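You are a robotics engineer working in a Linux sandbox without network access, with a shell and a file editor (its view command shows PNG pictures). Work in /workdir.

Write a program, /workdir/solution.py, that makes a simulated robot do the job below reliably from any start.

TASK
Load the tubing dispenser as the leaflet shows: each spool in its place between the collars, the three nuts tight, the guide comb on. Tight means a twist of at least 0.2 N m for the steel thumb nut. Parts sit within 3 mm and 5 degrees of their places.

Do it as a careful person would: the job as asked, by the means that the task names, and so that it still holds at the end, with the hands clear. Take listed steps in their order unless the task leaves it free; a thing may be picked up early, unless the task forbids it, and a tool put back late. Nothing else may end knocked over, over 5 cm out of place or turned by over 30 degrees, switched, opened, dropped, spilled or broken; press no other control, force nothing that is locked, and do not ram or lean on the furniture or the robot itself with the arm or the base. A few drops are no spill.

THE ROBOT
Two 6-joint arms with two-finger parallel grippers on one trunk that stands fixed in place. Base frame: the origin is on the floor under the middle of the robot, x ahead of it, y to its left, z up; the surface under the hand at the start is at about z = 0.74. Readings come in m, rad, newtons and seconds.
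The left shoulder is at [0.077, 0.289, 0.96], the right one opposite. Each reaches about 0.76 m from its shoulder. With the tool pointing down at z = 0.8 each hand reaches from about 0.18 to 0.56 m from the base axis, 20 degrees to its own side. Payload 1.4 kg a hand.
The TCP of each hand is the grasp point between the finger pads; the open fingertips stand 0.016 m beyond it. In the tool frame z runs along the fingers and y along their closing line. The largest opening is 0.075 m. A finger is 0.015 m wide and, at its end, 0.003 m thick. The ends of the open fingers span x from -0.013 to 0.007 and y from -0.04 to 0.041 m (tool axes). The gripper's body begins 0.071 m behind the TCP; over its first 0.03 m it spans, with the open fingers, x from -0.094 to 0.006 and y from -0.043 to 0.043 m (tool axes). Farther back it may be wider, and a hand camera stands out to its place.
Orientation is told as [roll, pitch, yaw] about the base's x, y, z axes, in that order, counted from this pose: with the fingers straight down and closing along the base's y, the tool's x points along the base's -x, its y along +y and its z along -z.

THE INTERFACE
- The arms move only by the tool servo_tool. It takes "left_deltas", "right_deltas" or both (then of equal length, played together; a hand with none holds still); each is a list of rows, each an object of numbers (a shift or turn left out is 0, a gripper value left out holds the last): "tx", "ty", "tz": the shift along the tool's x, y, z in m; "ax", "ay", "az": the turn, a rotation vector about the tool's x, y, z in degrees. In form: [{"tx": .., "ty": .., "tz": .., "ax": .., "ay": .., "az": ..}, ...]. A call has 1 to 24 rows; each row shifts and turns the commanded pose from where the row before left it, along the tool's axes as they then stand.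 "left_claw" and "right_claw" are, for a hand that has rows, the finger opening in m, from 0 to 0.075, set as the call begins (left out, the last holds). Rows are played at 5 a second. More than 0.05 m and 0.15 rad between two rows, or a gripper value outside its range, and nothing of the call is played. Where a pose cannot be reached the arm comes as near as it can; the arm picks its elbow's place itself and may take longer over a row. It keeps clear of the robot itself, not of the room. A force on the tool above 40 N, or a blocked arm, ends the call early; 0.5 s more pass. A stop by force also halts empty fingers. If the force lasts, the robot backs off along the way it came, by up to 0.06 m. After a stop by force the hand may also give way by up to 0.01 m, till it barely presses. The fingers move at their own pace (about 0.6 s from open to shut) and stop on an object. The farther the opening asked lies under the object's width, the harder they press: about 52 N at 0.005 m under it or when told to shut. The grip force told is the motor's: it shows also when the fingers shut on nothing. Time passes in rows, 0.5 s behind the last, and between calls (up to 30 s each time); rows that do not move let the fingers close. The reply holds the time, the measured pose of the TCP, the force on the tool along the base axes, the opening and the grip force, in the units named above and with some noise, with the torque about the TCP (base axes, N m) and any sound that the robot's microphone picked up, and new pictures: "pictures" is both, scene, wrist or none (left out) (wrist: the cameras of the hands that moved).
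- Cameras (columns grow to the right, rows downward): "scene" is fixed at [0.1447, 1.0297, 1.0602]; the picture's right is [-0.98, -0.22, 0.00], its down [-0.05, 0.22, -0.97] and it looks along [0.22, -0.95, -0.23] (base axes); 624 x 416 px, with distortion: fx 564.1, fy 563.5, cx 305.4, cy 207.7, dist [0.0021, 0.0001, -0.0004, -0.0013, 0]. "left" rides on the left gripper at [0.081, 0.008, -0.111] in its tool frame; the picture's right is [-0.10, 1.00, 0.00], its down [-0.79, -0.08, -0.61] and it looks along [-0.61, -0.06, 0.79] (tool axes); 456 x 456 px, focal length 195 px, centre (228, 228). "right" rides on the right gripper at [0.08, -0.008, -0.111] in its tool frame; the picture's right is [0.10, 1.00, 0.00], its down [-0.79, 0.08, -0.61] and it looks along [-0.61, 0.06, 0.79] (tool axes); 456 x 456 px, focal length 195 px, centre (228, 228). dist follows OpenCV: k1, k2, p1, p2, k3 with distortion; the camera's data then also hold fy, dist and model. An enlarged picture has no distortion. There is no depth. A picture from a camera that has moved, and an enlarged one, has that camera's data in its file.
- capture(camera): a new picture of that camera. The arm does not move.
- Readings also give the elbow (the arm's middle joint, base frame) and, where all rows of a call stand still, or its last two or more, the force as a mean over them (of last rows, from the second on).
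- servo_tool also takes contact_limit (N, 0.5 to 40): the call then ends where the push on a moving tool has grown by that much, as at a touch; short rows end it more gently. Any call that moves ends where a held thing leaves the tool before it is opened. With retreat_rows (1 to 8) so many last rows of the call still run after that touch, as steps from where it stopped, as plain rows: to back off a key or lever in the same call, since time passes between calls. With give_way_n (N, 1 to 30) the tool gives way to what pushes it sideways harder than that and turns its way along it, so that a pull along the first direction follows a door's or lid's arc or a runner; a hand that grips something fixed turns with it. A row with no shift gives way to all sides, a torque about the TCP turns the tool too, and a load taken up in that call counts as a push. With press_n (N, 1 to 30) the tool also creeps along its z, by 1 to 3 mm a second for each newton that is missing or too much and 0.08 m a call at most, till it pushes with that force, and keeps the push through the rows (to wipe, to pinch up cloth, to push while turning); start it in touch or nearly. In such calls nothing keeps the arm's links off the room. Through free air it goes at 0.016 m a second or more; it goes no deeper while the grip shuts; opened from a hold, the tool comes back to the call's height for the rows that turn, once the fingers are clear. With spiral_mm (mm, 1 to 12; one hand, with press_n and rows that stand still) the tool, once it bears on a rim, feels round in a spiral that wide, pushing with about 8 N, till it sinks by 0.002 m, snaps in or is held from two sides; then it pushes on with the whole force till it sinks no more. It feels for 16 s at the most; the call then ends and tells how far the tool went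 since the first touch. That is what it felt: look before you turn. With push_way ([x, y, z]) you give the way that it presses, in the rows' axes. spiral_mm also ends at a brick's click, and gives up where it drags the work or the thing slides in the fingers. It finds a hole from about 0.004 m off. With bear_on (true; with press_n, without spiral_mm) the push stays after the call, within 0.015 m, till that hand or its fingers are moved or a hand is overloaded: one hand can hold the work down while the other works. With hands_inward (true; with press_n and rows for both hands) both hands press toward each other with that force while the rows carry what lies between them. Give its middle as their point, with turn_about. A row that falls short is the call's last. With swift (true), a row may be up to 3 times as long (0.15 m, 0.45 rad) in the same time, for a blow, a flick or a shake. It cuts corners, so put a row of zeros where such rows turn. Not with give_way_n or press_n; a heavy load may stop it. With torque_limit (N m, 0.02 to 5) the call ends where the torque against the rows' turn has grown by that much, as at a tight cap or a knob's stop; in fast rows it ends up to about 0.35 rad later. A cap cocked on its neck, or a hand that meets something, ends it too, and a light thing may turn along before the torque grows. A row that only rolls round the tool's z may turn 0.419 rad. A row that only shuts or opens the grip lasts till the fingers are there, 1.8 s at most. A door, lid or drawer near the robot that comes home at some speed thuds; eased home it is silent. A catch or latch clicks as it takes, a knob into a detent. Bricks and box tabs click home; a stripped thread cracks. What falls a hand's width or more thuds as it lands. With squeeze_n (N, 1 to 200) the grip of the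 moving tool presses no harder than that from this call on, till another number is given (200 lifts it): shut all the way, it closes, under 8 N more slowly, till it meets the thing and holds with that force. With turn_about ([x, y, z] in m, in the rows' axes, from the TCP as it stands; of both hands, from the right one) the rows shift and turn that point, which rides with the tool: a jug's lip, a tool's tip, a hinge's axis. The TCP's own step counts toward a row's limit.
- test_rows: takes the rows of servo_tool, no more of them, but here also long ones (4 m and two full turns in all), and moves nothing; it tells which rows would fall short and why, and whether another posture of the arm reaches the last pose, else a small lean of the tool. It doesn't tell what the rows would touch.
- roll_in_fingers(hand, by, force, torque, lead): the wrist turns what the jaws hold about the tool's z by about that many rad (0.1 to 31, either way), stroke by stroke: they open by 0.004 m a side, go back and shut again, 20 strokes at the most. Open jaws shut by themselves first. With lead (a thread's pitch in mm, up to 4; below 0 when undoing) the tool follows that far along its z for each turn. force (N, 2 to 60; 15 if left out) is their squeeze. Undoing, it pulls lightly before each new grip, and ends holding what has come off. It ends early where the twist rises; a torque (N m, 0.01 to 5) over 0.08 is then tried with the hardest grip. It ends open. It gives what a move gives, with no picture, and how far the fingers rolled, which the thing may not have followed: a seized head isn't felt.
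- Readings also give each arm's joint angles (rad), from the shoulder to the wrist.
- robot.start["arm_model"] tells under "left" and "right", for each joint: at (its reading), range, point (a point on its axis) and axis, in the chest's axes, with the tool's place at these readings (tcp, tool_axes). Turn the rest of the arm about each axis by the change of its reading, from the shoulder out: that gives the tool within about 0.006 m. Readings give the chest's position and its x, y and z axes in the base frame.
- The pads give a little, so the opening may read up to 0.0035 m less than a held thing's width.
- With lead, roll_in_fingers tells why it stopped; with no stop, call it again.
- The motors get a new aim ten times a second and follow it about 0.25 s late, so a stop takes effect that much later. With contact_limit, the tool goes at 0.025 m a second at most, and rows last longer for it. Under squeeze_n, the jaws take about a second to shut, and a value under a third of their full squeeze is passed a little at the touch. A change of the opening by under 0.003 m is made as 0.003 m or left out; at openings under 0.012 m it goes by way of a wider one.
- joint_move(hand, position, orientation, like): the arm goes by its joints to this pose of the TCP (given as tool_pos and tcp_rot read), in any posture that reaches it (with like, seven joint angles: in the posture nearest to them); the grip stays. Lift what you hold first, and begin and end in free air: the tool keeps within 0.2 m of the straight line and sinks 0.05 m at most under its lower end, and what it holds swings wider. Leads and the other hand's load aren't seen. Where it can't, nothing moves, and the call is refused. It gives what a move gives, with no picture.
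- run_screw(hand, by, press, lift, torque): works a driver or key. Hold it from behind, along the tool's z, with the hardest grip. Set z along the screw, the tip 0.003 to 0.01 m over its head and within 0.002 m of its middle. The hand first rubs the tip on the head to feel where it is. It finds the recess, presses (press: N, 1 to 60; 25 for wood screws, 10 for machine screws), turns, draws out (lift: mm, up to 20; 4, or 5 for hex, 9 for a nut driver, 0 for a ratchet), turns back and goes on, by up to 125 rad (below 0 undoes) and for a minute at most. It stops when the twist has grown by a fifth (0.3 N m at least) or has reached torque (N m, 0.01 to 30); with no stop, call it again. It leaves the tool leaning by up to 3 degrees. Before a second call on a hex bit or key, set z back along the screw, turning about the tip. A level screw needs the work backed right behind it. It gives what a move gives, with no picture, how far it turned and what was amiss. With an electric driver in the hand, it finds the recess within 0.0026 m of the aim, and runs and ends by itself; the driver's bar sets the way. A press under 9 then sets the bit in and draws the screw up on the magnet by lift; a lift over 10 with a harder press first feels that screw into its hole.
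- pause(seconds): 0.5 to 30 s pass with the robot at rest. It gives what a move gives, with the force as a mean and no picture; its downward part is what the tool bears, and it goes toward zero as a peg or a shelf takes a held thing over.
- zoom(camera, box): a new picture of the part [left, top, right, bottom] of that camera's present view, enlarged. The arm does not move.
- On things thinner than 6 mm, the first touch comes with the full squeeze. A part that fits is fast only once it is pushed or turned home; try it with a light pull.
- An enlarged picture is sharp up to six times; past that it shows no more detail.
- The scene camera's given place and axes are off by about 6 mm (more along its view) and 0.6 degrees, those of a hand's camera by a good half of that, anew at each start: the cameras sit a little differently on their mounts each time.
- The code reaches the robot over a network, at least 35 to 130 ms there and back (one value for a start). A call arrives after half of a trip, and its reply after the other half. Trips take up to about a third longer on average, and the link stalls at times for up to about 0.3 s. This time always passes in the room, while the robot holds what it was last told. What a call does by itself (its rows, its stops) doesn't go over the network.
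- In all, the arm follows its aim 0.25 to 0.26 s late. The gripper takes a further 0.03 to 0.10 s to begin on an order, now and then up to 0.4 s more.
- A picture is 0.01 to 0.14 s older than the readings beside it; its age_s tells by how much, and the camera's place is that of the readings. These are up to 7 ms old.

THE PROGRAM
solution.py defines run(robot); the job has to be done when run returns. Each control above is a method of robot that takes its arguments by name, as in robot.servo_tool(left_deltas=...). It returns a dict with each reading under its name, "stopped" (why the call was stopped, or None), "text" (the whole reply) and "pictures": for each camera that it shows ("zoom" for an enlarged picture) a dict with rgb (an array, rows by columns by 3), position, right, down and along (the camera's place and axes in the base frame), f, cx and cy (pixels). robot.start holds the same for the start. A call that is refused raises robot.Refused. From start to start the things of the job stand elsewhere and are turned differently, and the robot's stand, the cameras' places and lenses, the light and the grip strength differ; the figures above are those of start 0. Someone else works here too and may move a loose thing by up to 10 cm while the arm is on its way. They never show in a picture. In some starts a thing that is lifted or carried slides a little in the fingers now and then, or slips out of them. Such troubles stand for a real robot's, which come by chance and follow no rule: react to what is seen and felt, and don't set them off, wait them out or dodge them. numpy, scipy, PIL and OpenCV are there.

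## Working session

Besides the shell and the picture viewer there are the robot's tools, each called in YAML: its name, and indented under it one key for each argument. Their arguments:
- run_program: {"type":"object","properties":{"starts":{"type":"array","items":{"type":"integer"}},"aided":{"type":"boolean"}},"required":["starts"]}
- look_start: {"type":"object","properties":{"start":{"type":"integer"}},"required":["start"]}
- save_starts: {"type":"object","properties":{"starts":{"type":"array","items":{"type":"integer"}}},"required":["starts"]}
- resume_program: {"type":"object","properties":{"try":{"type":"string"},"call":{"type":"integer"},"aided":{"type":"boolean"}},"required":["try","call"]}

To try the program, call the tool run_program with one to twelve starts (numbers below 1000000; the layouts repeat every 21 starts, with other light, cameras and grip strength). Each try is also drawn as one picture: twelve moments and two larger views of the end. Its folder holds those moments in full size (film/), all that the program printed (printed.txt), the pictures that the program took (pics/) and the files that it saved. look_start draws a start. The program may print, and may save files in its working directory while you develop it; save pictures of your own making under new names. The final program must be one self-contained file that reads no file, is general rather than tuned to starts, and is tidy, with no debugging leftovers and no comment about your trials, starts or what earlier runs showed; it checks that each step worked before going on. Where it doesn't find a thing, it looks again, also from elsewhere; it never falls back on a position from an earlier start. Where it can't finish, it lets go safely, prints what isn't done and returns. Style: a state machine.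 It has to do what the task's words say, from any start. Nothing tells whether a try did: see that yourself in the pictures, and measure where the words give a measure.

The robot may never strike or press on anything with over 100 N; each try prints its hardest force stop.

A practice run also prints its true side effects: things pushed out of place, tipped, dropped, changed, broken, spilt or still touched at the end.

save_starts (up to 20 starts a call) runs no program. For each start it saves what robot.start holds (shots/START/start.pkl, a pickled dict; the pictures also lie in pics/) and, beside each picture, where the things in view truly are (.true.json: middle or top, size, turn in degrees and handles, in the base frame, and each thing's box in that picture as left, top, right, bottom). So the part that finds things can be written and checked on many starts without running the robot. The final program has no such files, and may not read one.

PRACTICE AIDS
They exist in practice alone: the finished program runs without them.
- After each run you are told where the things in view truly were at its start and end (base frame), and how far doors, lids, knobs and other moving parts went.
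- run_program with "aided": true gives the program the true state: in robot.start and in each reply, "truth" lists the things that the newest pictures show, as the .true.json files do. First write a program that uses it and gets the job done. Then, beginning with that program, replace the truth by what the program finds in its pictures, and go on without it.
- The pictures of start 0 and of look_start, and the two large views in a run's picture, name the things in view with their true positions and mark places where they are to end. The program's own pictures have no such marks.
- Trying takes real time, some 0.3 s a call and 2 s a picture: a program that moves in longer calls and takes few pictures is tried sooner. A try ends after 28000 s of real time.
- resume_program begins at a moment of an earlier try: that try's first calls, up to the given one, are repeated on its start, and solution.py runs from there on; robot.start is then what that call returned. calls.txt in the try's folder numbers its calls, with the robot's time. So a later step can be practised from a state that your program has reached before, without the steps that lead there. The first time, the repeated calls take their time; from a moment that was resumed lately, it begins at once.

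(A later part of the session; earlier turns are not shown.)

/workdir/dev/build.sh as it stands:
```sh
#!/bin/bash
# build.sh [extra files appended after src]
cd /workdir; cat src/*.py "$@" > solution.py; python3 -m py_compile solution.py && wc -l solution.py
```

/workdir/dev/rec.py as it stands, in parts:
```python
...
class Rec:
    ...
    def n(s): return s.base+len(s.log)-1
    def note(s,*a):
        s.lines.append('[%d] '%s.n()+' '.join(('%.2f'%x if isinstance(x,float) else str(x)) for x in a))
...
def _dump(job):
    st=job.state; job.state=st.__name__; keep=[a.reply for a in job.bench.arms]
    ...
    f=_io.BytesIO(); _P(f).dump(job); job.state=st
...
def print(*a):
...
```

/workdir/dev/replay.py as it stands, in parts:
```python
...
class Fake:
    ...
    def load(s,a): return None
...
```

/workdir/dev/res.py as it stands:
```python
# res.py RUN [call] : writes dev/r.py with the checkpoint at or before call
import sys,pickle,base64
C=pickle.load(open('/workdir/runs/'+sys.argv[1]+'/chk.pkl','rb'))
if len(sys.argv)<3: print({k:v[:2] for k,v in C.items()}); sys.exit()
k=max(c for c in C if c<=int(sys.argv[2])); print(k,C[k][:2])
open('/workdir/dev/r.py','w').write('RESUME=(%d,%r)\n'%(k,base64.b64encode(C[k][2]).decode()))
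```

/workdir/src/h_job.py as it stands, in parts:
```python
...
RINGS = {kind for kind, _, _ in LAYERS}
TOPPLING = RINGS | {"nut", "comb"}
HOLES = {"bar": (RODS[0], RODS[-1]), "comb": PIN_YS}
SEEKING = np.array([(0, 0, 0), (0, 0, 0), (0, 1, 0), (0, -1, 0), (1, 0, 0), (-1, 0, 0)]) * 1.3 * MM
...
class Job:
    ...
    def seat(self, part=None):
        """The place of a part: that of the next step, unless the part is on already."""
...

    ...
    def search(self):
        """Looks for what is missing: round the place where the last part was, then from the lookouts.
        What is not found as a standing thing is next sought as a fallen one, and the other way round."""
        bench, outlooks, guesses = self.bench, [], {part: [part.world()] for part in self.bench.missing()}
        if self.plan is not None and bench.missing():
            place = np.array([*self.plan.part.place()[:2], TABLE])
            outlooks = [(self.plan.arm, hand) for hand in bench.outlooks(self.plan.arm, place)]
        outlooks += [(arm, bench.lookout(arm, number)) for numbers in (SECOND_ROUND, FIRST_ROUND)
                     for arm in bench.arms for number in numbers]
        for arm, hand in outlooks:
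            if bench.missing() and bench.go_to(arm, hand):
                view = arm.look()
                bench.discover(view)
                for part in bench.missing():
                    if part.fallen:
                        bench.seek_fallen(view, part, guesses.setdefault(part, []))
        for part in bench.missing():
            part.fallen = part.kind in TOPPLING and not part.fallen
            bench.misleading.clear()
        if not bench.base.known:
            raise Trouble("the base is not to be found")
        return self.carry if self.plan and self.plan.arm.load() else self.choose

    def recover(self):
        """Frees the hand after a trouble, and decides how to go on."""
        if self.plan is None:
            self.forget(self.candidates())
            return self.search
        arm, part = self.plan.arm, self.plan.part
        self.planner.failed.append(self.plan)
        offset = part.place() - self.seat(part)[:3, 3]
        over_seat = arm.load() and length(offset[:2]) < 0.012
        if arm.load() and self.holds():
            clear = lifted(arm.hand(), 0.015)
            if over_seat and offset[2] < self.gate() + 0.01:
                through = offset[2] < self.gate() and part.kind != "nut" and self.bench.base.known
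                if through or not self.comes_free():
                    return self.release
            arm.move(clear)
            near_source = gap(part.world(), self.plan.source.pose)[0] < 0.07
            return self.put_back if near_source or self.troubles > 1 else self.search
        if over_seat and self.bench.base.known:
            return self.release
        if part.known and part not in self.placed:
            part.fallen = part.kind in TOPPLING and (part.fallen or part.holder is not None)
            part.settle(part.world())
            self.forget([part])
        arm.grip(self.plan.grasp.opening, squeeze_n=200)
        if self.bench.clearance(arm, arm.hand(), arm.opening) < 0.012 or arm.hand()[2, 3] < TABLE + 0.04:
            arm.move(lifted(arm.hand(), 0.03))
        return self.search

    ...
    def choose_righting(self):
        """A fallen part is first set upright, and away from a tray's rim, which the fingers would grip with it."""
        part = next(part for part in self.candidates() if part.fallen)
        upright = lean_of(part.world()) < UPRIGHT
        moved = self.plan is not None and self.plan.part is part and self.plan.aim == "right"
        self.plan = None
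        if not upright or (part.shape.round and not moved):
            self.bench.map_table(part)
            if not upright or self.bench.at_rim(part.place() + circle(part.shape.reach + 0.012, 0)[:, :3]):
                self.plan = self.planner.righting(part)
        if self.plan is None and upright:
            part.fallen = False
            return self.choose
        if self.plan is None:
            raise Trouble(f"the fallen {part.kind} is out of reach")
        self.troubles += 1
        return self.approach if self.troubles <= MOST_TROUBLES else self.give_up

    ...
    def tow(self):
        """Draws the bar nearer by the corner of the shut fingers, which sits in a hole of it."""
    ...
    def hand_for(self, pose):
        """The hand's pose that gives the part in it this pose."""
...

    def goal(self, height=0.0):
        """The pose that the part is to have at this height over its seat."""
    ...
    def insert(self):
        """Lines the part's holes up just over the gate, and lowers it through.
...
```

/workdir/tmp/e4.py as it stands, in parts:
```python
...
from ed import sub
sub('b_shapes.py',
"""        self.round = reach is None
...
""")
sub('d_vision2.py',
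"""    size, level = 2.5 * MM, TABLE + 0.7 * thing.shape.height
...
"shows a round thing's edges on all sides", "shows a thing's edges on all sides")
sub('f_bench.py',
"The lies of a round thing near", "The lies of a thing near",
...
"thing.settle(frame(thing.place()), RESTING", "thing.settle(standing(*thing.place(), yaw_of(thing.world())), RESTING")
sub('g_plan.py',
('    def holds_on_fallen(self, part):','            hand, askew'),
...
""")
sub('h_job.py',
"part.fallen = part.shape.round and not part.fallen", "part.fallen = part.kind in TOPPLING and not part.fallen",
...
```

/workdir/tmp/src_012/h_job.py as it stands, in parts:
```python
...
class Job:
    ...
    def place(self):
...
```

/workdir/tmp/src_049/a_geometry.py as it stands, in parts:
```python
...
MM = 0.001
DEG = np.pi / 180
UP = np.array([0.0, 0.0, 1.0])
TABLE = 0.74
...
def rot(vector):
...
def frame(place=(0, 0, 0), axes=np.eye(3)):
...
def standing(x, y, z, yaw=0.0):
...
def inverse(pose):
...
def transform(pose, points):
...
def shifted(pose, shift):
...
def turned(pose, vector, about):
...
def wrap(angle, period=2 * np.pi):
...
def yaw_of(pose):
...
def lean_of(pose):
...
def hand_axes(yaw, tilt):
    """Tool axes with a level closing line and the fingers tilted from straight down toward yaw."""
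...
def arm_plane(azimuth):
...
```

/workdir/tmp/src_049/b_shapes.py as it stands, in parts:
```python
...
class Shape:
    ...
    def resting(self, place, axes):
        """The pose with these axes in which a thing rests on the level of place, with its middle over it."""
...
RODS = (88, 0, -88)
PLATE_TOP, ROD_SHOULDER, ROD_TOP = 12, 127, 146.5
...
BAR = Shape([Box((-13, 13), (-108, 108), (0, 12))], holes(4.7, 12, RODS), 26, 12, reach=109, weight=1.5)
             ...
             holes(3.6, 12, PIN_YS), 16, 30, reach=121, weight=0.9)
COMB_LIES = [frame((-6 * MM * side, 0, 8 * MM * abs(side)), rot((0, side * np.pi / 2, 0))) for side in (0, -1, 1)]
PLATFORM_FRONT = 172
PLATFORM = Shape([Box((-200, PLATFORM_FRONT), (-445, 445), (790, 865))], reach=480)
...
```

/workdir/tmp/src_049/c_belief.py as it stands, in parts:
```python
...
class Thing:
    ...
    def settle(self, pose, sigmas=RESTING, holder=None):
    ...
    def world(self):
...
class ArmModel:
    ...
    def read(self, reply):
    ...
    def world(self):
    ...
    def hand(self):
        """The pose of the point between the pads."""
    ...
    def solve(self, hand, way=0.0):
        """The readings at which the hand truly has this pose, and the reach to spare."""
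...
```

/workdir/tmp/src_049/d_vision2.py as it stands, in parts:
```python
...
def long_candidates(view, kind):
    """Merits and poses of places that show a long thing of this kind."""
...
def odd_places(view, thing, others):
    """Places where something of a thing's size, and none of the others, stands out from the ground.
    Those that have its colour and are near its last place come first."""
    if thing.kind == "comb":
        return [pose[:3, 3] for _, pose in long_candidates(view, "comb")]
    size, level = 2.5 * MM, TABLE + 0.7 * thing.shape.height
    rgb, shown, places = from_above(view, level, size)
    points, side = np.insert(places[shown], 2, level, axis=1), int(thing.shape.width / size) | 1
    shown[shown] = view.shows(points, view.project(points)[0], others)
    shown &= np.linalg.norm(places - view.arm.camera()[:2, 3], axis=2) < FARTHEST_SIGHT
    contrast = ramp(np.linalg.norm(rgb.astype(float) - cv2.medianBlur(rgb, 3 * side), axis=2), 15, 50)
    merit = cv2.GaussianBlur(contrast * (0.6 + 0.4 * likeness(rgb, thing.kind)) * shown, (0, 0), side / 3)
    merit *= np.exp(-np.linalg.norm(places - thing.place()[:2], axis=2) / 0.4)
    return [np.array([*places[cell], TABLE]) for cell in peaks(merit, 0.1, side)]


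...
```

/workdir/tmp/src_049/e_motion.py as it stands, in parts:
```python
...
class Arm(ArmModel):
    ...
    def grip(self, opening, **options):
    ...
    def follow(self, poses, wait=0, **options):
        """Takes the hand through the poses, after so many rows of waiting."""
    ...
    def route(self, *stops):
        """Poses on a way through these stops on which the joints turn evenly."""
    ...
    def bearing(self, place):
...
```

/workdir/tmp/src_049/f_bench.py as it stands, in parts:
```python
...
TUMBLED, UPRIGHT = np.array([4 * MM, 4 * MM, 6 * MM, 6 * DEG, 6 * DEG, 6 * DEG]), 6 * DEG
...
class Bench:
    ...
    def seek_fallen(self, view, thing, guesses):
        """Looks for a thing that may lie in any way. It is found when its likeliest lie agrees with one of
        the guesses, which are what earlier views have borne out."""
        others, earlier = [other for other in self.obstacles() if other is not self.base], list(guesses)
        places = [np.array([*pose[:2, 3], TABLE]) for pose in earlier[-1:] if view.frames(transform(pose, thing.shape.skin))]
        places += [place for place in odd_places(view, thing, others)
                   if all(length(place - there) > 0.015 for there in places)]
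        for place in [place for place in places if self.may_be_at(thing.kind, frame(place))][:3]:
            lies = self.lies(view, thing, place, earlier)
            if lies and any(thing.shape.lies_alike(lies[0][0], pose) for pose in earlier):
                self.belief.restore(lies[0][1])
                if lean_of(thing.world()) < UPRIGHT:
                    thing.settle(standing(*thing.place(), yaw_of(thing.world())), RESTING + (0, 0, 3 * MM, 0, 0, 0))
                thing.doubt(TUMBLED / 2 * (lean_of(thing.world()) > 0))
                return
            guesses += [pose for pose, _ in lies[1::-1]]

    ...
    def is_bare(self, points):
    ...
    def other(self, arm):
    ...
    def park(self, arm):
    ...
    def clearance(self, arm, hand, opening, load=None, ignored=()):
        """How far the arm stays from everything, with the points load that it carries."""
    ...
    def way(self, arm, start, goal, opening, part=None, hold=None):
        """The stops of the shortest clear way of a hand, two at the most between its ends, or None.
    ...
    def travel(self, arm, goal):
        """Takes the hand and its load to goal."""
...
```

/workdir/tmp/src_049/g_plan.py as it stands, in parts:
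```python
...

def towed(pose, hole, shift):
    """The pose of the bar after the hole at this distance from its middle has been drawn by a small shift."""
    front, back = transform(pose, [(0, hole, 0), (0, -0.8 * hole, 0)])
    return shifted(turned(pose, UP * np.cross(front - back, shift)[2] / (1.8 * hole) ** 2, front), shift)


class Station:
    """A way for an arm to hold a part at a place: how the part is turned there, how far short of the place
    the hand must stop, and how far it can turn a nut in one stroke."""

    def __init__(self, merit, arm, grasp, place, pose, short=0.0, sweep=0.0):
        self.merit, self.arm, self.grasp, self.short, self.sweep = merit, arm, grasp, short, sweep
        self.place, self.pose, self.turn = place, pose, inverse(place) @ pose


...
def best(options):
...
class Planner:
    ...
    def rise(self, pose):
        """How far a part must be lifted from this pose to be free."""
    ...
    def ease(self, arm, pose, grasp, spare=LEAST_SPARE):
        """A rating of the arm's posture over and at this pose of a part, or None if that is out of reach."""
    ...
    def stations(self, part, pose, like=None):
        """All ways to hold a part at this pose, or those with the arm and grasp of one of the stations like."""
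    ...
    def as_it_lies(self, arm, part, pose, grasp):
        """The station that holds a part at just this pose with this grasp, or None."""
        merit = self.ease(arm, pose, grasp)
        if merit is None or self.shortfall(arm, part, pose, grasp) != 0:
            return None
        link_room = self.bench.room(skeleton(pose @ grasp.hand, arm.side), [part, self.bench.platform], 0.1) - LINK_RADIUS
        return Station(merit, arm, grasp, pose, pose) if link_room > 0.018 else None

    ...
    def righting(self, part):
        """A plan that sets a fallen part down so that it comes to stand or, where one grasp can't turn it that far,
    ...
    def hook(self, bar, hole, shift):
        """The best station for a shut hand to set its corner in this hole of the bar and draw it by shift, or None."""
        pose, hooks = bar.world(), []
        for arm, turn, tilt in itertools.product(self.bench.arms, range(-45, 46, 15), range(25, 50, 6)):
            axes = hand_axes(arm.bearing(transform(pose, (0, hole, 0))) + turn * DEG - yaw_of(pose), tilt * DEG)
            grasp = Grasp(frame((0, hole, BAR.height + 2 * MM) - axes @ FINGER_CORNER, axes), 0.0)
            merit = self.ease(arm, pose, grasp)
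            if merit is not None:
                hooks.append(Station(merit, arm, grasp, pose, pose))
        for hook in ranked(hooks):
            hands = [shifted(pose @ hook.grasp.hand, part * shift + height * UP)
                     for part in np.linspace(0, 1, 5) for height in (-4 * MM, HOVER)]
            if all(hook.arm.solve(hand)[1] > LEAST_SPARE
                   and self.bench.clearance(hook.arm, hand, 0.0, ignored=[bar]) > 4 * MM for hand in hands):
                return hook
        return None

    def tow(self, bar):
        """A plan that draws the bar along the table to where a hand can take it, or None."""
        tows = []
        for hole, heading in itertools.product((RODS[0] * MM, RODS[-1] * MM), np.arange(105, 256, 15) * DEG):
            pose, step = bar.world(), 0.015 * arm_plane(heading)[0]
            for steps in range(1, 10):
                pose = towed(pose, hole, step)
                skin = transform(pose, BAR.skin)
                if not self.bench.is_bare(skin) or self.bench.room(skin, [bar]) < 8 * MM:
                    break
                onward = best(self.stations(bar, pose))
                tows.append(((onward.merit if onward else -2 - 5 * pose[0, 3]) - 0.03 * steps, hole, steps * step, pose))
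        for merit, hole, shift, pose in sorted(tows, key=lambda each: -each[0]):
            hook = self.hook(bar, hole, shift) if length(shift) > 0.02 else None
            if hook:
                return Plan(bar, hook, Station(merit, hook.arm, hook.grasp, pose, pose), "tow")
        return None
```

```bash
cd /workdir && sed -n 414,452p solution.py; sed -n 978,1173p solution.py | grep -n "def \|^[A-Z_, ]* = " ; sed -n '/    def sink/,/    def twist/p' solution.py | head -50
```

```text
        self.cov = snapshot[0].copy()
        for member, state in zip(self.members, snapshot[1]):
            vars(member).update(state)


RESTING = np.array([4 * MM, 4 * MM, 0.15 * MM, 0.05 * DEG, 0.05 * DEG, 2 * DEG])


class Thing:
    """A rigid thing; its pose is told in the robot's frame, or in that of the arm or thing that holds it."""

    def __init__(self, belief, kind, shape):
        self.belief, self.kind, self.shape, self.colour = belief, kind, shape, None
        self.pose, self.holder, self.known, self.fallen = np.eye(4), None, False, False
        belief.enrol(self, RESTING)

    def settle(self, pose, sigmas=RESTING, holder=None):
        self.pose = pose if holder is None else inverse(holder.world()) @ pose
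        self.holder, self.known = holder, True
        self.belief.renew(self.index, sigmas)

    def doubt(self, sigmas):
        self.belief.renew(self.index, sigmas, keep=1.0)

    def correct(self, step):
        self.pose = frame(self.pose[:3, 3] + step[:3], rot(step[3:]) @ self.pose[:3, :3])

    def world(self):
        return self.pose if self.holder is None else self.holder.world() @ self.pose

    def place(self):
        return self.world()[:3, 3]

    def skin(self):
        return transform(self.world(), self.shape.skin)

    def distance(self, points):
        local = transform(inverse(self.world()), points)
        return min(solid.distance(local).min() for solid in self.shape.solids)
11:ROW_SHIFT, ROW_TURN, CALL_ROWS = 0.048, 0.145, 24
12:HIGHEST_HAND = TABLE + 0.29
13:BIAS = np.array([0, -2, -2, -1, 0, 0.5]) / 1000
14:FRICTION = np.array([4.4, 4.2, 9, 10.3, 8, 6.4]) / 1000
15:LOAD_FRICTION = np.array([0, 1.26, 0, 0, 0, 0]) / 1000
16:STIFFNESS = np.array([80, 80, 80, 40, 10, 10])
17:LEAST_ELBOW, FOLDING = ELBOW_BEND + 0.095, np.array([0, -0.49, 1, -0.51, 0, 0])
18:GRIP_POINT = np.array([1, 0, 12]) * MM
21:def paces(first, last, shift, turn=0.1):
32:    def __init__(self, robot, belief, name):
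40:    def begin_at(self, reply):
45:    def load(self):
49:    def play(self, aims, opening=None, **options):
61:    def send(self, aims, options):
79:    def regain(self):
90:    def grip(self, opening, **options):
93:    def lags(self, q):
100:    def twist(self):
104:    def follow(self, poses, wait=0, **options):
121:    def move(self, goal, shift=0.03, **options):
125:    def sink(self, depth, **options):
131:    def land(self, goal, points, within):
146:    def route(self, *stops):
154:    def above(self, hand):
161:    def look(self, points=None):
169:    def picture(self, points, margin=10):
180:    def gaze(self, target, distance, yaw, tilt):
186:    def sees(self, hand, points):
191:    def reach(self, place):
194:    def bearing(self, place):
    def sink(self, depth, **options):
        """Lowers the aim as it is, so that each joint goes on against the same friction."""
        aimed = forward(self.aim, self.side)[0]
        self.play([backward(lifted(aimed, -depth * part), self.side)[0]
                   for part in paces(aimed, lifted(aimed, depth), 0.007)], **options)

    def land(self, goal, points, within):
        """Comes down on goal, and does so again while these points of the hand miss their places sideways."""
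        allowance = np.zeros(3)
        for tolerance in (*within * 1.15 ** np.arange(7), 5 * MM):
            self.move(shifted(goal, allowance), shift=0.01)
            misses = transform(goal, points) - transform(self.hand(), points)
            if (np.linalg.norm(misses[:, :2], axis=1).max() < tolerance
                    and np.abs(misses[:, 2]).max() < 2 * MM + tolerance / 2):
                return
            if np.abs(misses).max() > 0.016:
                break
            allowance = np.clip(allowance + 0.35 * misses.mean(0), -4 * MM, 4 * MM)
            self.move(lifted(goal, 0.012), shift=0.012)
        raise Trouble(f"the {self.name} hand does not get to its goal")

    def route(self, *stops):
        """Poses on a way through these stops on which the joints turn evenly."""
        poses = []
        for first, last in zip(stops, stops[1:]):
            start, end = (backward(pose, self.side)[0] for pose in (first, last))
            poses += [forward(start + part * (end - start), self.side)[0] for part in paces(first, last, 0.036)]
        return poses

    def above(self, hand):
        """The poses within reach among some that lie above this one and nearer to the shoulder, or behind it."""
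        inward = -arm_plane(self.bearing(hand[:3, 3]))[0]
        poses = [shifted(hand, back * inward + up * UP) for back in (0, 0.04, 0.09, 0.16) for up in (0.02, 0.06, 0.11, 0.18)]
        poses.append(shifted(hand, -0.04 * hand[:3, 2]))
        return [pose for pose in poses if pose[2, 3] < HIGHEST_HAND and self.solve(pose)[1] > 5 * MM]

    def look(self, points=None):
        """A picture; it is taken anew if the arm has crept on since its last reading."""
        picture = self.picture(points)
        if length(picture["position"] - (forward(self.q, self.side)[0] @ CAMERA_MOUNTS[self.name])[:3, 3]) > 2 * MM:
            self.read(self.robot.pause(seconds=0.8))
            picture = self.picture(points)
        return View(self, picture)

    def picture(self, points, margin=10):
        """What the hand's camera shows; given points, enlarged to a square round them."""
        if points is None:
            return self.robot.capture(camera=self.name)["pictures"][self.name]
        focal, centre, size = self.lens
        local = transform(inverse(self.camera()), points)
```

```bash
cd /workdir && python3 - <<'E'
import glob,cv2,numpy as np,re
fs=sorted(glob.glob('runs/049_start135/pics/*.png'),key=lambda f:int(re.findall(r'/(\d+)_',f)[0]))
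print(len(fs)); print([f.split('/')[-1][:-4] for f in fs[-135:-100]])
sel=fs[-12:]
ims=[cv2.resize(cv2.imread(f),(340,340)) for f in sel]
cv2.imwrite('tmp/m135.png',np.vstack([np.hstack(ims[i:i+4]) for i in (0,4,8)]))
E
```

```text
376
['479_zoom', '873_right', '220_zoom', '802_right', '679_left', '601_left', '198_left', '650_right', '437_right', '192_left', '765_right', '173_zoom', '629_right', '822_right', '816_right', '491_right', '187_zoom', '204_zoom', '048_right', '206_zoom', '164_zoom', '707_right', '701_right', '037_left', '619_left', '870_left', '522_zoom', '550_zoom', '176_zoom', '877_right', '137_zoom', '448_left', '687_right', '495_right', '716_left']
```

View /workdir/tmp/m135.png

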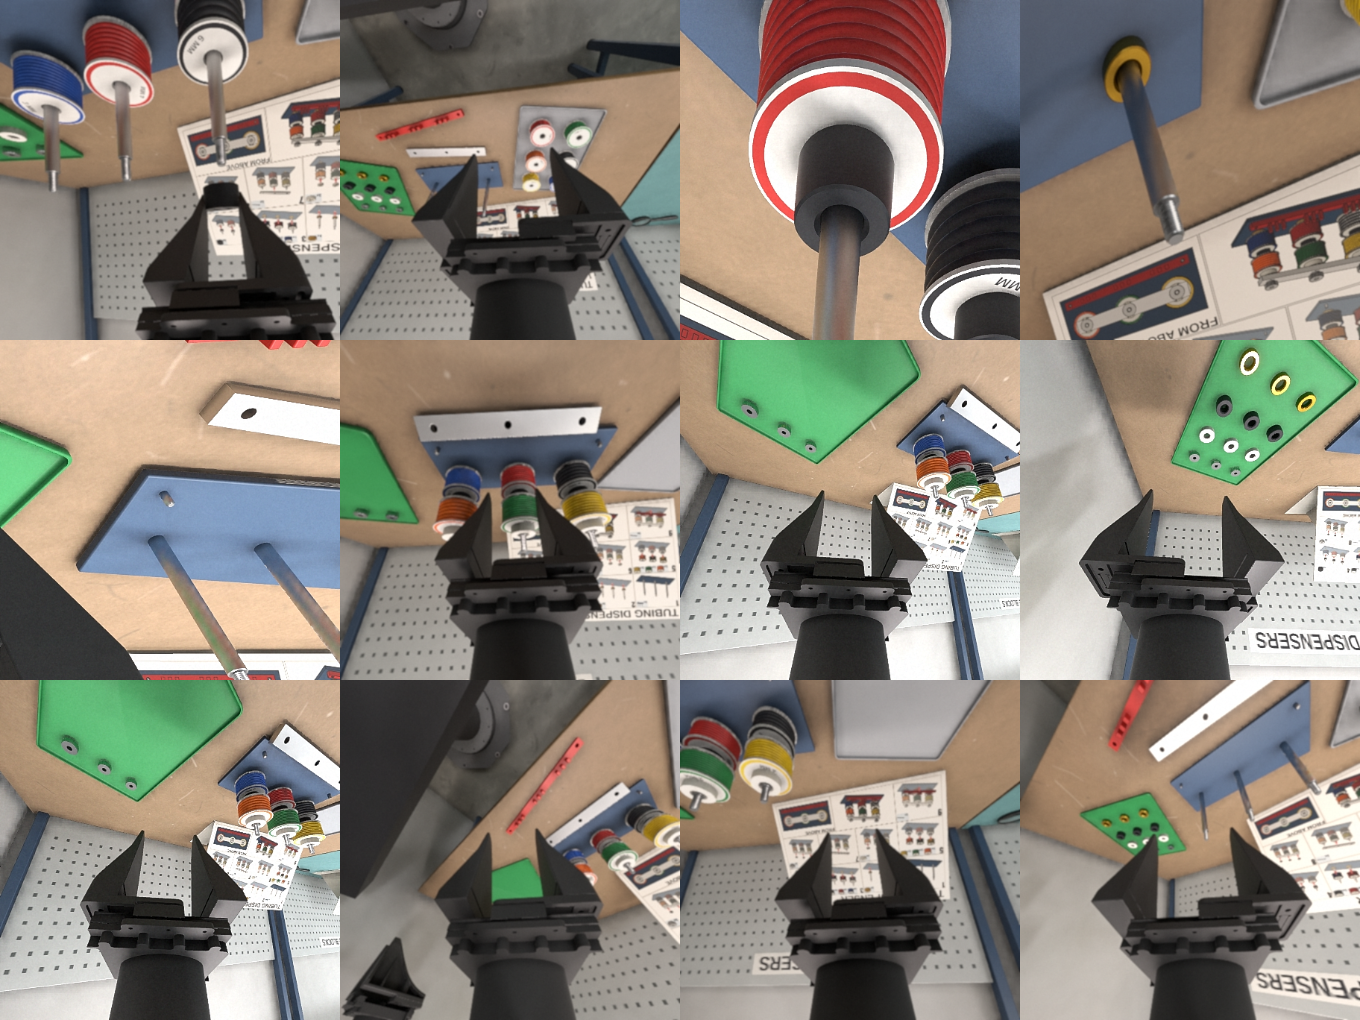

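```bash
cd /workdir && python3 - <<'E'
import glob,pickle,os
for d in sorted(glob.glob('runs/04[0-8]*')):
    f=d+'/chk.pkl'
    if os.path.exists(f):
        C=pickle.load(open(f,'rb'))
        k=[c for c,v in C.items() if v[:2]==('choose',15)]
        if k:
            s=int(d.split('start')[1])
            print(d[5:],'layout',s%21,k, 'base',pickle.load(open(d+'/fits.pkl','rb'))[0])
E
sed -n '/def test/,$p' dev/replay.py | head -5; wc -l dev/*.py | tail -40; sed -n 1,60p dev/lib.py
```

```text
043_start107 layout 2 [350, 378] base 0
043_start110 layout 5 [441] base 0
043_start113 layout 8 [301] base 0
045_start4 layout 4 [87, 129, 171, 213, 255] base 0
047_start116 layout 11 [392] base 0
047_start121 layout 16 [370] base 0
    40 dev/ba0.py
    30 dev/base0.py
    68 dev/base1.py
    50 dev/dims.py
    19 dev/disc.py
     8 dev/ed.py
    39 dev/err0.py
    50 dev/err1.py
    29 dev/final.py
    53 dev/fing.py
   138 dev/fit0.py
    18 dev/jl.py
    40 dev/kin.py
    41 dev/lay.py
    37 dev/lib.py
    13 dev/meas.py
    11 dev/mont.py
    16 dev/ov.py
     1 dev/r.py
    21 dev/reach.py
    75 dev/rec.py
    33 dev/replay.py
     6 dev/res.py
    25 dev/t1.py
    41 dev/t2.py
    26 dev/t3.py
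    18 dev/t4.py
    15 dev/util.py
     1 dev/x.py
     2 dev/x2.py
    27 dev/x_close.py
    21 dev/x_dither.py
    44 dev/x_drop.py
    52 dev/x_drop2.py
    52 dev/x_drop3.py
    21 dev/x_jm.py
    18 dev/x_probe.py
     9 dev/x_survey.py
    13 dev/zv.py
  1221 total
import glob, sys, pickle, time
import numpy as np, cv2
np.set_printoptions(precision=2,suppress=True,linewidth=220)
for _f in sorted(glob.glob('/workdir/src/*.py')): exec(compile(open(_f).read(),_f,'exec'),globals())
def draw(view,k=2):
    im=cv2.resize(view.rgb,None,fx=k,fy=k,interpolation=cv2.INTER_CUBIC)
    if hasattr(view,'last'):
        e,h=view.last
        for (u,v),w in zip(e.pixels,h): cv2.circle(im,(int((u+.5)*k),int((v+.5)*k)),1,(0,255,0) if w>0.4 else (255,0,0),-1)
    return im
def save(name,ims,cols=2):
    ims=list(ims)
    while len(ims)%cols: ims.append(np.zeros_like(ims[0]))
    cv2.imwrite(name,np.vstack([np.hstack(ims[i:i+cols]) for i in range(0,len(ims),cols)])[...,::-1])
def kind_of(name):
    for k,v in (('brass','brass collar'),('spacer','spacer'),('white','white collar'),('spool','spool'),('nut','nut'),('bar','bar'),('comb','comb')):
        if k in name: return v
from PIL import Image
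import os
def load_log(d):
    log,notes=pickle.load(open(d+'/log.pkl','rb'))
    fs=sorted(glob.glob(d+'/pics/*.png'),key=lambda f:int(os.path.basename(f).split('_')[0]))
    for i,(n,kw,r) in enumerate(log):
        if isinstance(r,dict):
            for k,p in r.get('pictures',{}).items():
                f=next((f for f in fs if f.endswith('_'+k+'.png')),None); p['file']=f
                if f: fs.remove(f)
    return log,notes
def with_rgb(p):
    p=dict(p); p['rgb']=np.array(Image.open(p['file']).convert('RGB')); return p
import io, zlib
class _U(pickle.Unpickler):
    def persistent_load(s,p): return None if p=='robot' else SHAPES[p[6:]] if p.startswith('shape:') else globals()[p[6:]]
def load_chk(d,call=None):
    C=pickle.load(open(d+'/chk.pkl','rb')); k=max(C) if call is None else max(c for c in C if c<=call)
    return _U(io.BytesIO(zlib.decompress(C[k][2]))).load()
Thing.fallen=False; Shape.underside=[]
```

```bash
cd /workdir && python3 - <<'E'
import sys; sys.path.insert(0,'/workdir/dev'); from ed import sub
sub('b_shapes.py',
'''COMB_LIES = [frame((-6 * MM * side, 0, 8 * MM * abs(side)), rot((0, side * np.pi / 2, 0))) for side in (0, -1, 1)]
''',
'''LONG_LIES = {"comb": [frame((-6 * MM * side, 0, 8 * MM * abs(side)), rot((0, side * np.pi / 2, 0))) for side in (0, -1, 1)],
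             "bar": [BAR.resting(UP * level * MM, rot((0, roll * DEG, 0)))
                     for level, roll in ((0, 0), (PLATE_TOP, 0), (0, -20), (0, 20), (0, -40), (0, 40), (0, 90))]}
''')
sub('d_vision2.py',
'''    if thing.kind == "comb":
        return [pose[:3, 3] for _, pose in long_candidates(view, "comb")]
''','''    if thing.kind in LONG_LIES:
        return [pose[:3, 3] for _, pose in long_candidates(view, thing.kind)]
''',
'''    if thing.kind == "comb":
        return [pose @ lie for _, pose in long_candidates(view, "comb")[:1] for lie in COMB_LIES]
''','''    if thing.kind in LONG_LIES:
        return [pose @ lie for _, pose in long_candidates(view, thing.kind)[:1] for lie in LONG_LIES[thing.kind]]
''')
sub('f_bench.py',
'''                if lean_of(thing.world()) < UPRIGHT:
''','''                if lean_of(thing.world()) < UPRIGHT and thing.kind != "bar":
''')
sub('g_plan.py',
('def towed(pose, hole, shift):','class Station'),
'''def towed(pose, hole, shift):
    """The pose of the bar after the hole at this distance from its middle has been drawn by a small shift."""
    front, back = transform(pose, [(0, hole, 0), (0, -0.8 * hole, 0)])
    angle = np.cross(front - back, shift)[2] / (1.8 * hole) ** 2 if hole else 0.0
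    return shifted(turned(pose, UP * angle, front), shift)


''',
'''            axes = hand_axes(arm.bearing(transform(pose, (0, hole, 0))) + turn * DEG - yaw_of(pose), tilt * DEG)
''','''            axes = pose[:3, :3].T @ hand_axes(arm.bearing(transform(pose, (0, hole, 0))) + turn * DEG, tilt * DEG)
''',
'''            merit = self.ease(arm, pose, grasp)
            if merit is not None:
                hooks.append''','''            merit = self.ease(arm, pose, grasp) if max(axes[2, 0], axes[2, 2]) < -0.35 else None
            if merit is not None:
                hooks.append''',
('    def tow(self, bar):','        for merit, hole, shift, pose in sorted(tows'),
'''    def tow(self, bar):
        """A plan that draws the bar along the table to where a hand can take it, or None.
        If it has fallen on or against something, the first steps may go to getting it off that."""
        bench, tows, flat = self.bench, [], standing(*bar.place()[:2], TABLE, yaw_of(bar.world()))

        def room(pose, *ignored):
            return bench.room(transform(pose, BAR.skin), [bar, *ignored], 8 * MM)

        def is_clear(pose):
            return bench.is_bare(transform(pose, BAR.skin)) and room(pose) == 8 * MM

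        for hole, heading in itertools.product(RODS[::2] if is_clear(flat) else RODS, np.arange(105, 256, 15) * DEG):
            pose, step = flat, 0.015 * arm_plane(heading)[0]
            for steps in range(1, 10):
                before, pose = pose, towed(pose, hole * MM, step)
                if is_clear(pose):
                    onward = best(self.stations(bar, pose))
                    merit = (onward.merit if onward else -2 - 5 * pose[0, 3]) - 0.03 * steps
                    tows.append((merit, hole * MM, steps * step, pose))
                elif is_clear(before) or steps > 4 or room(pose, bench.base) < room(flat, bench.base):
                    break
''')
sub('h_job.py',
'''TOPPLING = RINGS | {"nut", "comb"}
''','',
'part.fallen = part.kind in TOPPLING and not part.fallen','part.fallen = part is not bench.base and not part.fallen',
'part.fallen = part.kind in TOPPLING and (part.fallen or part.holder is not None)','part.fallen = part.fallen or part.holder is not None',
'''                self.plan = self.planner.righting(part)
''','''                self.plan = self.planner.tow(part) if part.kind == "bar" else self.planner.righting(part)
''')
E
grep -n "TOPPLING\|COMB_LIES" src/*.py
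cat > dev/x_drop4.py <<'E'

def HOOK(job):
    B=job.bench; rng=np.random.default_rng(SEED); n00=REC.n()
    def step():
        nm=REC.state=job.state.__name__; p=job.plan
        REC.note('==',nm,*((p.part.kind,p.arm.name,'tilt %.0f'%(180-lean_of(p.source.pose@p.grasp.hand)/DEG),'merit %.2f'%p.merit,p.aim,p.source.pose[:3,3]*1000,p.goal.pose[:2,3]*1000,'lean %.0f yaw %.0f'%(lean_of(p.source.pose)/DEG,yaw_of(p.source.pose)/DEG),'at %.0f'%(p.grasp.hand[1,3]*1000)) if nm=='approach' else ()))
        if nm in ('choose','approach','search','recover','carry'): REC.chk[REC.n()]=(nm,len(job.placed),_dump(job))
        job.state=job.step()
    while REC.n()<n00+DROP_CALLS:
        n0=REC.n(); stages=[]
        while job.state.__name__!='give_up' and not (job.state.__name__=='carry' and job.plan.aim=='seat'):
            if job.state.__name__=='approach': stages.append((job.plan.aim,round(lean_of(job.plan.part.world())/DEG),(job.plan.part.place()*1000).round().astype(int).tolist()))
            step()
        ok=job.state.__name__!='give_up'
        print('DROP from',n0,'ok' if ok else 'FAILED',stages,REC.n()-n0)
        if not ok or REC.n()>=n00+DROP_CALLS: break
        arm,part=job.plan.arm,job.plan.part; job.troubles=0; job.planner=Planner(B)
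        REC.chk[REC.n()]=('carry',len(job.placed),_dump(job))
        B.park(B.other(arm))
        stops=B.way(arm,arm.hand(),job.hand_for(job.goal(job.planner.rise(job.seat()))),arm.opening,part,inverse(part.world())@arm.hand())
        r=arm.route(*stops); hold=inverse(arm.hand())@part.world()
        xs=np.array([transform(inverse(B.base.world()),(h@hold)[:3,3])[0] for h in r])
        want=rng.uniform(*WHERE); k=max(1,int(np.argmax(xs>want))-3)
        arm.follow(r[:k]); part.settle(part.world())
        try: arm.follow(r[k:k+3],opening=min(arm.opening+0.02,0.075))
        except Trouble: pass
        part.settle(part.world(),holder=arm); at=part.place()
        arm.grip(0); arm.opening=0.0
        print('DROPPED at',REC.n(),(at*1000).round(),'base',(B.base.place()*1000).round()); job.state=job.recover; job.troubles=1
    job.state=None
DROP_CALLS=260; SEED=1; WHERE=(-0.10,-0.045)
E
python3 dev/res.py 047_start116 392; dev/build.sh dev/rec.py dev/r.py dev/x_drop4.py
```

```text
392 ('choose', 15)
2340 solution.py
```

resume_program:
  try: "047_start116"
  call: 392

```text
start 116: the program ran to its end; ended at 1342 s after 293 calls; force stops 0; side effects: td bar is still touched; picture: runs/050_start116/film.png
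truly, at the start (base frame, m): brass foot collar middle [0.437, -0.207, 0.75], turned -96.0 degrees; brass foot collar middle [0.431, -0.269, 0.75], turned -96.0 degrees; brass foot collar middle [0.425, -0.331, 0.75], turned -96.0 degrees; black tubing spool middle [0.541, 0.392, 0.762], turned -15.0 degrees; red tubing spool middle [0.46, 0.297, 0.762], turned -175.0 degrees; blue tubing spool middle [0.629, 0.399, 0.762], turned 25.0 degrees; black spacer middle [0.499, -0.213, 0.753], turned -96.0 degrees; black spacer middle [0.493, -0.275, 0.753], turned -96.0 degrees; black spacer middle [0.487, -0.337, 0.753], turned -96.0 degrees; yellow tubing spool middle [0.636, 0.311, 0.762], turned -95.0 degrees; green tubing spool middle [0.453, 0.385, 0.762], turned -55.0 degrees; orange tubing spool middle [0.548, 0.304, 0.762], turned -135.0 degrees; white brake collar middle [0.561, -0.219, 0.75], turned -96.0 degrees; white brake collar middle [0.555, -0.281, 0.75], turned -96.0 degrees; white brake collar middle [0.548, -0.343, 0.75], turned -96.0 degrees; top bar middle [0.425, -0.023, 0.746], turned -80.0 degrees
truly, at the end (base frame, m): brass foot collar middle [0.54, 0.108, 0.758], turned -64.0 degrees; brass foot collar middle [0.539, 0.02, 0.758], turned -74.0 degrees; brass foot collar middle [0.54, -0.068, 0.758], turned -65.0 degrees; black tubing spool middle [0.541, 0.108, 0.782], turned -48.0 degrees; red tubing spool middle [0.54, 0.02, 0.782], turned 155.0 degrees; blue tubing spool middle [0.541, -0.068, 0.782], turned 5.0 degrees; black spacer middle [0.54, 0.108, 0.809], turned -67.0 degrees; black spacer middle [0.54, 0.02, 0.809], turned -65.0 degrees; black spacer middle [0.54, -0.068, 0.809], turned -64.0 degrees; yellow tubing spool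 middle [0.539, 0.108, 0.836], turned -122.0 degrees; green tubing spool middle [0.54, 0.02, 0.836], turned -97.0 degrees; orange tubing spool middle [0.541, -0.068, 0.836], turned -173.0 degrees; white brake collar middle [0.54, 0.108, 0.86], turned -65.0 degrees; white brake collar middle [0.54, 0.02, 0.86], turned -64.0 degrees; white brake collar middle [0.54, -0.068, 0.86], turned -64.0 degrees; top bar middle [0.441, -0.028, 0.774], turned -93.0 degrees
DROP from 392 ok [('seat', 0, [425, -35, 740])] 27
DROPPED at 422 [431. -36. 774.] base [541.   5. 740.]
DROP from 422 ok [('seat', 1, [432, -37, 740])] 34
DROPPED at 459 [467. -27. 829.] base [541.   5. 740.]
DROP from 459 ok [('aside', 1, [446, -30, 740]), ('seat', 0, [399, -39, 740])] 73
DROPPED at 535 [429. -32. 867.] base [540.   5. 740.]
DROP from 535 ok [('seat', 3, [425, -33, 740])] 35
DROPPED at 573 [443. -35. 885.] base [540.   5. 740.]
DROP from 573 ok [('seat', 1, [446, -38, 740])] 35
DROPPED at 611 [443. -40. 767.] base [540.   6. 740.]
DROP from 611 ok [('seat', 1, [442, -41, 740])] 34
DROPPED at 648 [443. -41. 808.] base [540.   6. 740.]
DROP from 648 ok [('seat', 1, [442, -38, 740])] 37
placed 15 tight 0 calls 685 real 1346 s
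```

```bash
cd /workdir && python3 - <<'E'
s=open('dev/x_drop4.py').read()
i=s.index("        stops=B.way("); j=s.index("        part.settle(part.world(),holder=arm)")
s=s[:i]+'''        want=rng.uniform(*WHERE); side=rng.uniform(-0.03,0.03); yaw=rng.uniform(-6,6)*DEG; hold=inverse(part.world())@arm.hand()
        for z in np.arange(0.03,0.2,0.01):
            pose=B.base.world()@standing(want,side,z,yaw+np.pi*(abs(wrap(yaw_of(part.world())-yaw_of(B.base.world())))>np.pi/2))
            if B.clearance(arm,pose@hold,arm.opening+0.02,transform(pose,BAR.skin),[part])>0.006 and arm.solve(pose@hold)[1]>0.003 and B.way(arm,arm.hand(),pose@hold,arm.opening,part,hold): break
        try: B.travel(arm,pose@hold)
        except Trouble as t: print(t)
        part.settle(part.world())
        try: arm.grip(min(arm.opening+0.02,0.075))
        except Trouble: pass
'''+s[j:]
s=s.replace("DROP_CALLS=260; SEED=1; WHERE=(-0.10,-0.045)","DROP_CALLS=130; SEED=2; WHERE=(-0.072,-0.056)")
open('dev/x_drop4.py','w').write(s)
E
dev/build.sh dev/rec.py dev/r.py dev/x_drop4.py; grep -n "lie\|==" runs/050_start116/notes.txt | sed -n 8,34p | cut -c1-150
```

```text
2342 solution.py
46:[426]    lie 0.75 [432.6 -37.4 745.4] [  0.6  -0.4 100. ]
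48:[426]    lie 0.74 [433.2 -37.4 745.4] [ -0.5  -0.6 100. ]
50:[426]    lie 0.75 [432.1 -37.5 745.4] [  1.6  -0.2 100. ]
52:[426]    lie 0.38 [435.6 -36.6 743.5] [-54.   -8.8  83.7]
54:[426]    lie 0.75 [431.6 -37.5 745.5] [  2.9   0.1 100. ]
56:[426]    lie 0.45 [429.  -35.1 742. ] [95.9 12.9 25.2]
67:[430]    lie 0.76 [432.2 -37.2 745.7] [  0.1  -0.3 100. ]
69:[430]    lie 0.74 [432.6 -37.5 745.7] [  0.1  -0.3 100. ]
71:[430]    lie 0.74 [432.5 -37.5 745.7] [  0.1  -0.3 100. ]
73:[430]    lie 0.75 [432.4 -37.5 745.7] [  0.1  -0.3 100. ]
75:[430]    lie 0.75 [432.4 -37.5 745.7] [  0.2  -0.3 100. ]
77:[430]    lie 0.44 [434.1 -37.3 746.2] [-28.3  -4.   95.8]
79:[430]    lie 0.74 [431.9 -37.6 745.7] [  1.   -0.2 100. ]
81:[430]    lie 0.43 [435.1 -37.1 746.1] [-61.9  -8.5  78. ]
83:[430]    lie 0.74 [431.4 -37.6 745.7] [  1.9  -0.  100. ]
85:[430]    lie 0.46 [430.  -38.3 739.6] [95.  13.  28.5]
86:[430] == choose
87:[430] == choose_righting
88:[430] == choose
109:[447] == approach bar left tilt 48 merit -0.25 seat [432.2 -37.2 739.7] [541.1   5.2] lean 0 yaw -172 at -38
116:[453] == pick
123:[459] == recover
124:[460] == search
129:[463]    lie 0.55 [447.3 -30.7 745. ] [ -1.3   0.2 100. ]
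131:[463]    lie 0.55 [446.9 -30.3 746.3] [ -0.2  -0.5 100. ]
134:[463]    lie 0.50 [444.6 -28.2 751.5] [ 8.2 -3.3 99.6]
141:[464]    lie 0.53 [447.  -30.3 746.4] [ -0.1  -0.5 100. ]
```

resume_program:
  try: "047_start116"
  call: 392

```text
start 116: the program ran to its end; ended at 2635 s after 905 calls; force stops 0; side effects: none; picture: runs/051_start116/film.png
truly, at the start (base frame, m): brass foot collar middle [0.437, -0.207, 0.75], turned -96.0 degrees; brass foot collar middle [0.431, -0.269, 0.75], turned -96.0 degrees; brass foot collar middle [0.425, -0.331, 0.75], turned -96.0 degrees; black tubing spool middle [0.541, 0.392, 0.762], turned -15.0 degrees; red tubing spool middle [0.46, 0.297, 0.762], turned -175.0 degrees; blue tubing spool middle [0.629, 0.399, 0.762], turned 25.0 degrees; black spacer middle [0.499, -0.213, 0.753], turned -96.0 degrees; black spacer middle [0.493, -0.275, 0.753], turned -96.0 degrees; black spacer middle [0.487, -0.337, 0.753], turned -96.0 degrees; yellow tubing spool middle [0.636, 0.311, 0.762], turned -95.0 degrees; green tubing spool middle [0.453, 0.385, 0.762], turned -55.0 degrees; orange tubing spool middle [0.548, 0.304, 0.762], turned -135.0 degrees; white brake collar middle [0.561, -0.219, 0.75], turned -96.0 degrees; white brake collar middle [0.555, -0.281, 0.75], turned -96.0 degrees; white brake collar middle [0.548, -0.343, 0.75], turned -96.0 degrees; top bar middle [0.425, -0.023, 0.746], turned -80.0 degrees
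truly, at the end (base frame, m): brass foot collar middle [0.54, 0.108, 0.758], turned -64.0 degrees; brass foot collar middle [0.539, 0.02, 0.758], turned -74.0 degrees; black tubing spool middle [0.541, 0.108, 0.782], turned -48.0 degrees; red tubing spool middle [0.54, 0.02, 0.782], turned 155.0 degrees; blue tubing spool middle [0.541, -0.068, 0.782], turned 5.0 degrees; black spacer middle [0.54, 0.108, 0.809], turned -67.0 degrees; black spacer middle [0.54, 0.02, 0.809], turned -65.0 degrees; black spacer middle [0.54, -0.068, 0.809], turned -64.0 degrees; yellow tubing spool middle [0.539, 0.108, 0.836], turned -122.0 degrees; green tubing spool middle [0.54, 0.02, 0.836], turned -97.0 degrees; orange tubing spool middle [0.541, -0.068, 0.836], turned -173.0 degrees; white brake collar middle [0.54, 0.108, 0.86], turned -65.0 degrees; white brake collar middle [0.54, 0.02, 0.86], turned -64.0 degrees; white brake collar middle [0.54, -0.068, 0.86], turned -64.0 degrees; top bar middle [0.447, 0.027, 0.753], turned -86.0 degrees; tube guide comb middle [0.33, 0.06, 0.755], turned -84.0 degrees
DROP from 392 ok [('seat', 0, [425, -35, 740])] 29
DROPPED at 424 [474.  -8. 827.] base [541.   5. 740.]
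DROP from 424 ok [('seat', 1, [430, -11, 740])] 36
DROPPED at 463 [469.  15. 819.] base [540.   5. 740.]
Trouble in choose_righting, with 15 parts on: the fallen bar is out of reach.
Trouble in choose_righting, with 15 parts on: the fallen bar is out of reach.
Trouble in choose_righting, with 15 parts on: the fallen bar is out of reach.
Trouble in choose_righting, with 15 parts on: the fallen bar is out of reach.
Trouble in choose_righting, with 15 parts on: the fallen bar is out of reach.
Trouble in choose_righting, with 15 parts on: the fallen bar is out of reach.
Trouble in choose_righting, with 15 parts on: the fallen bar is out of reach.
Trouble in choose_righting, with 15 parts on: the fallen bar is out of reach.
Trouble in choose_righting, with 15 parts on: the fallen bar is out of reach.
Trouble in choose_righting, with 15 parts on: the fallen bar is out of reach.
Trouble in choose_righting, with 15 parts on: the fallen bar is out of reach.
Trouble in choose_righting, with 15 parts on: the fallen bar is out of reach.
DROP from 463 FAILED [] 834
placed 15 tight 0 calls 1297 real 5216 s
```

```bash
cd /workdir; cp tmp/final_049.py solution.py; awk '/DROPPED at 463/{f=1} f' runs/051_start116/notes.txt | grep "lie\|==\|PRINT" | sed -n 1,40p | cut -c1-130; python3 dev/res.py 051_start116 | cut -c1-600; nproc; uptime
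```

```text
[463] PRINT DROPPED at 463 [469.  15. 819.] base [540.   5. 740.]
[463] == recover
[465] == search
[468]    lie 0.44 [452.1   1.3 749.1] [99.7  8.   1.5]
[469]    lie 0.44 [452.1   2.  749.2] [99.7  8.   1.3]
[473]    lie 0.40 [452.3   2.9 746.7] [97.6  5.  21.2]
[473]    lie 0.40 [452.3   3.4 746.8] [97.6  5.  21.2]
[478]    lie 0.61 [448.8  12.  753.1] [99.8  5.2  3.8]
[478]    lie 0.61 [448.8  12.1 753.1] [99.8  5.2  3.8]
[478] == choose
[478] == choose_righting
[496] PRINT Trouble in choose_righting, with 15 parts on: the fallen bar is out of reach.
[496] == recover
[496] == search
[551]    lie 0.36 [772.8 170.  749.9] [55.4  1.1 83.2]
[552]    lie 0.62 [448.7  11.6 752.1] [99.9  5.   1.4]
[552]    lie 0.61 [450.3  11.6 751.9] [99.9  4.9  1.4]
[552] == choose
[552] == choose_righting
[570] PRINT Trouble in choose_righting, with 15 parts on: the fallen bar is out of reach.
[570] == recover
[570] == search
[579]    lie 0.36 [770.7 159.1 753.2] [56.1  1.1 82.8]
[625]    lie 0.37 [765.8 165.5 765.4] [-25.7   8.   96.3]
[625]    lie 0.38 [772.5 170.  751.2] [55.3  1.  83.3]
[626]    lie 0.58 [448.8  11.6 752.5] [99.9  5.   1.5]
[626]    lie 0.50 [452.5  10.3 745.7] [100.    2.8   0.3]
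[626] == choose
[626] == choose_righting
[644] PRINT Trouble in choose_righting, with 15 parts on: the fallen bar is out of reach.
[644] == recover
[644] == search
[667]    lie 0.39 [773.1 167.3 752.2] [56.9  1.3 82.3]
[700]    lie 0.61 [448.8  11.7 751.9] [99.9  5.   1.5]
[700]    lie 0.61 [450.1  11.7 751.7] [99.9  4.9  1.4]
[700] == choose
[700] == choose_righting
[718] PRINT Trouble in choose_righting, with 15 parts on: the fallen bar is out of reach.
[718] == recover
[718] == search
{392: ('choose', 15), 409: ('approach', 15), 421: ('carry', 15), 424: ('recover', 15), 426: ('search', 15), 434: ('choose', 15), 451: ('approach', 15), 460: ('carry', 15), 463: ('recover', 15), 465: ('search', 15), 478: ('choose', 15), 496: ('search', 15), 552: ('choose', 15), 570: ('search', 15), 626: ('choose', 15), 644: ('search', 15), 700: ('choose', 15), 718: ('search', 15), 773: ('choose', 15), 791: ('search', 15), 846: ('choose', 15), 864: ('search', 15), 915: ('choose', 15), 933: ('search', 15), 987: ('choose', 15), 1005: ('search', 15), 1060: ('choose', 15), 1078: ('search', 15), 1132
2
 02:23:36 up 20:02,  0 users,  load average: 0.35, 0.64, 0.71
```

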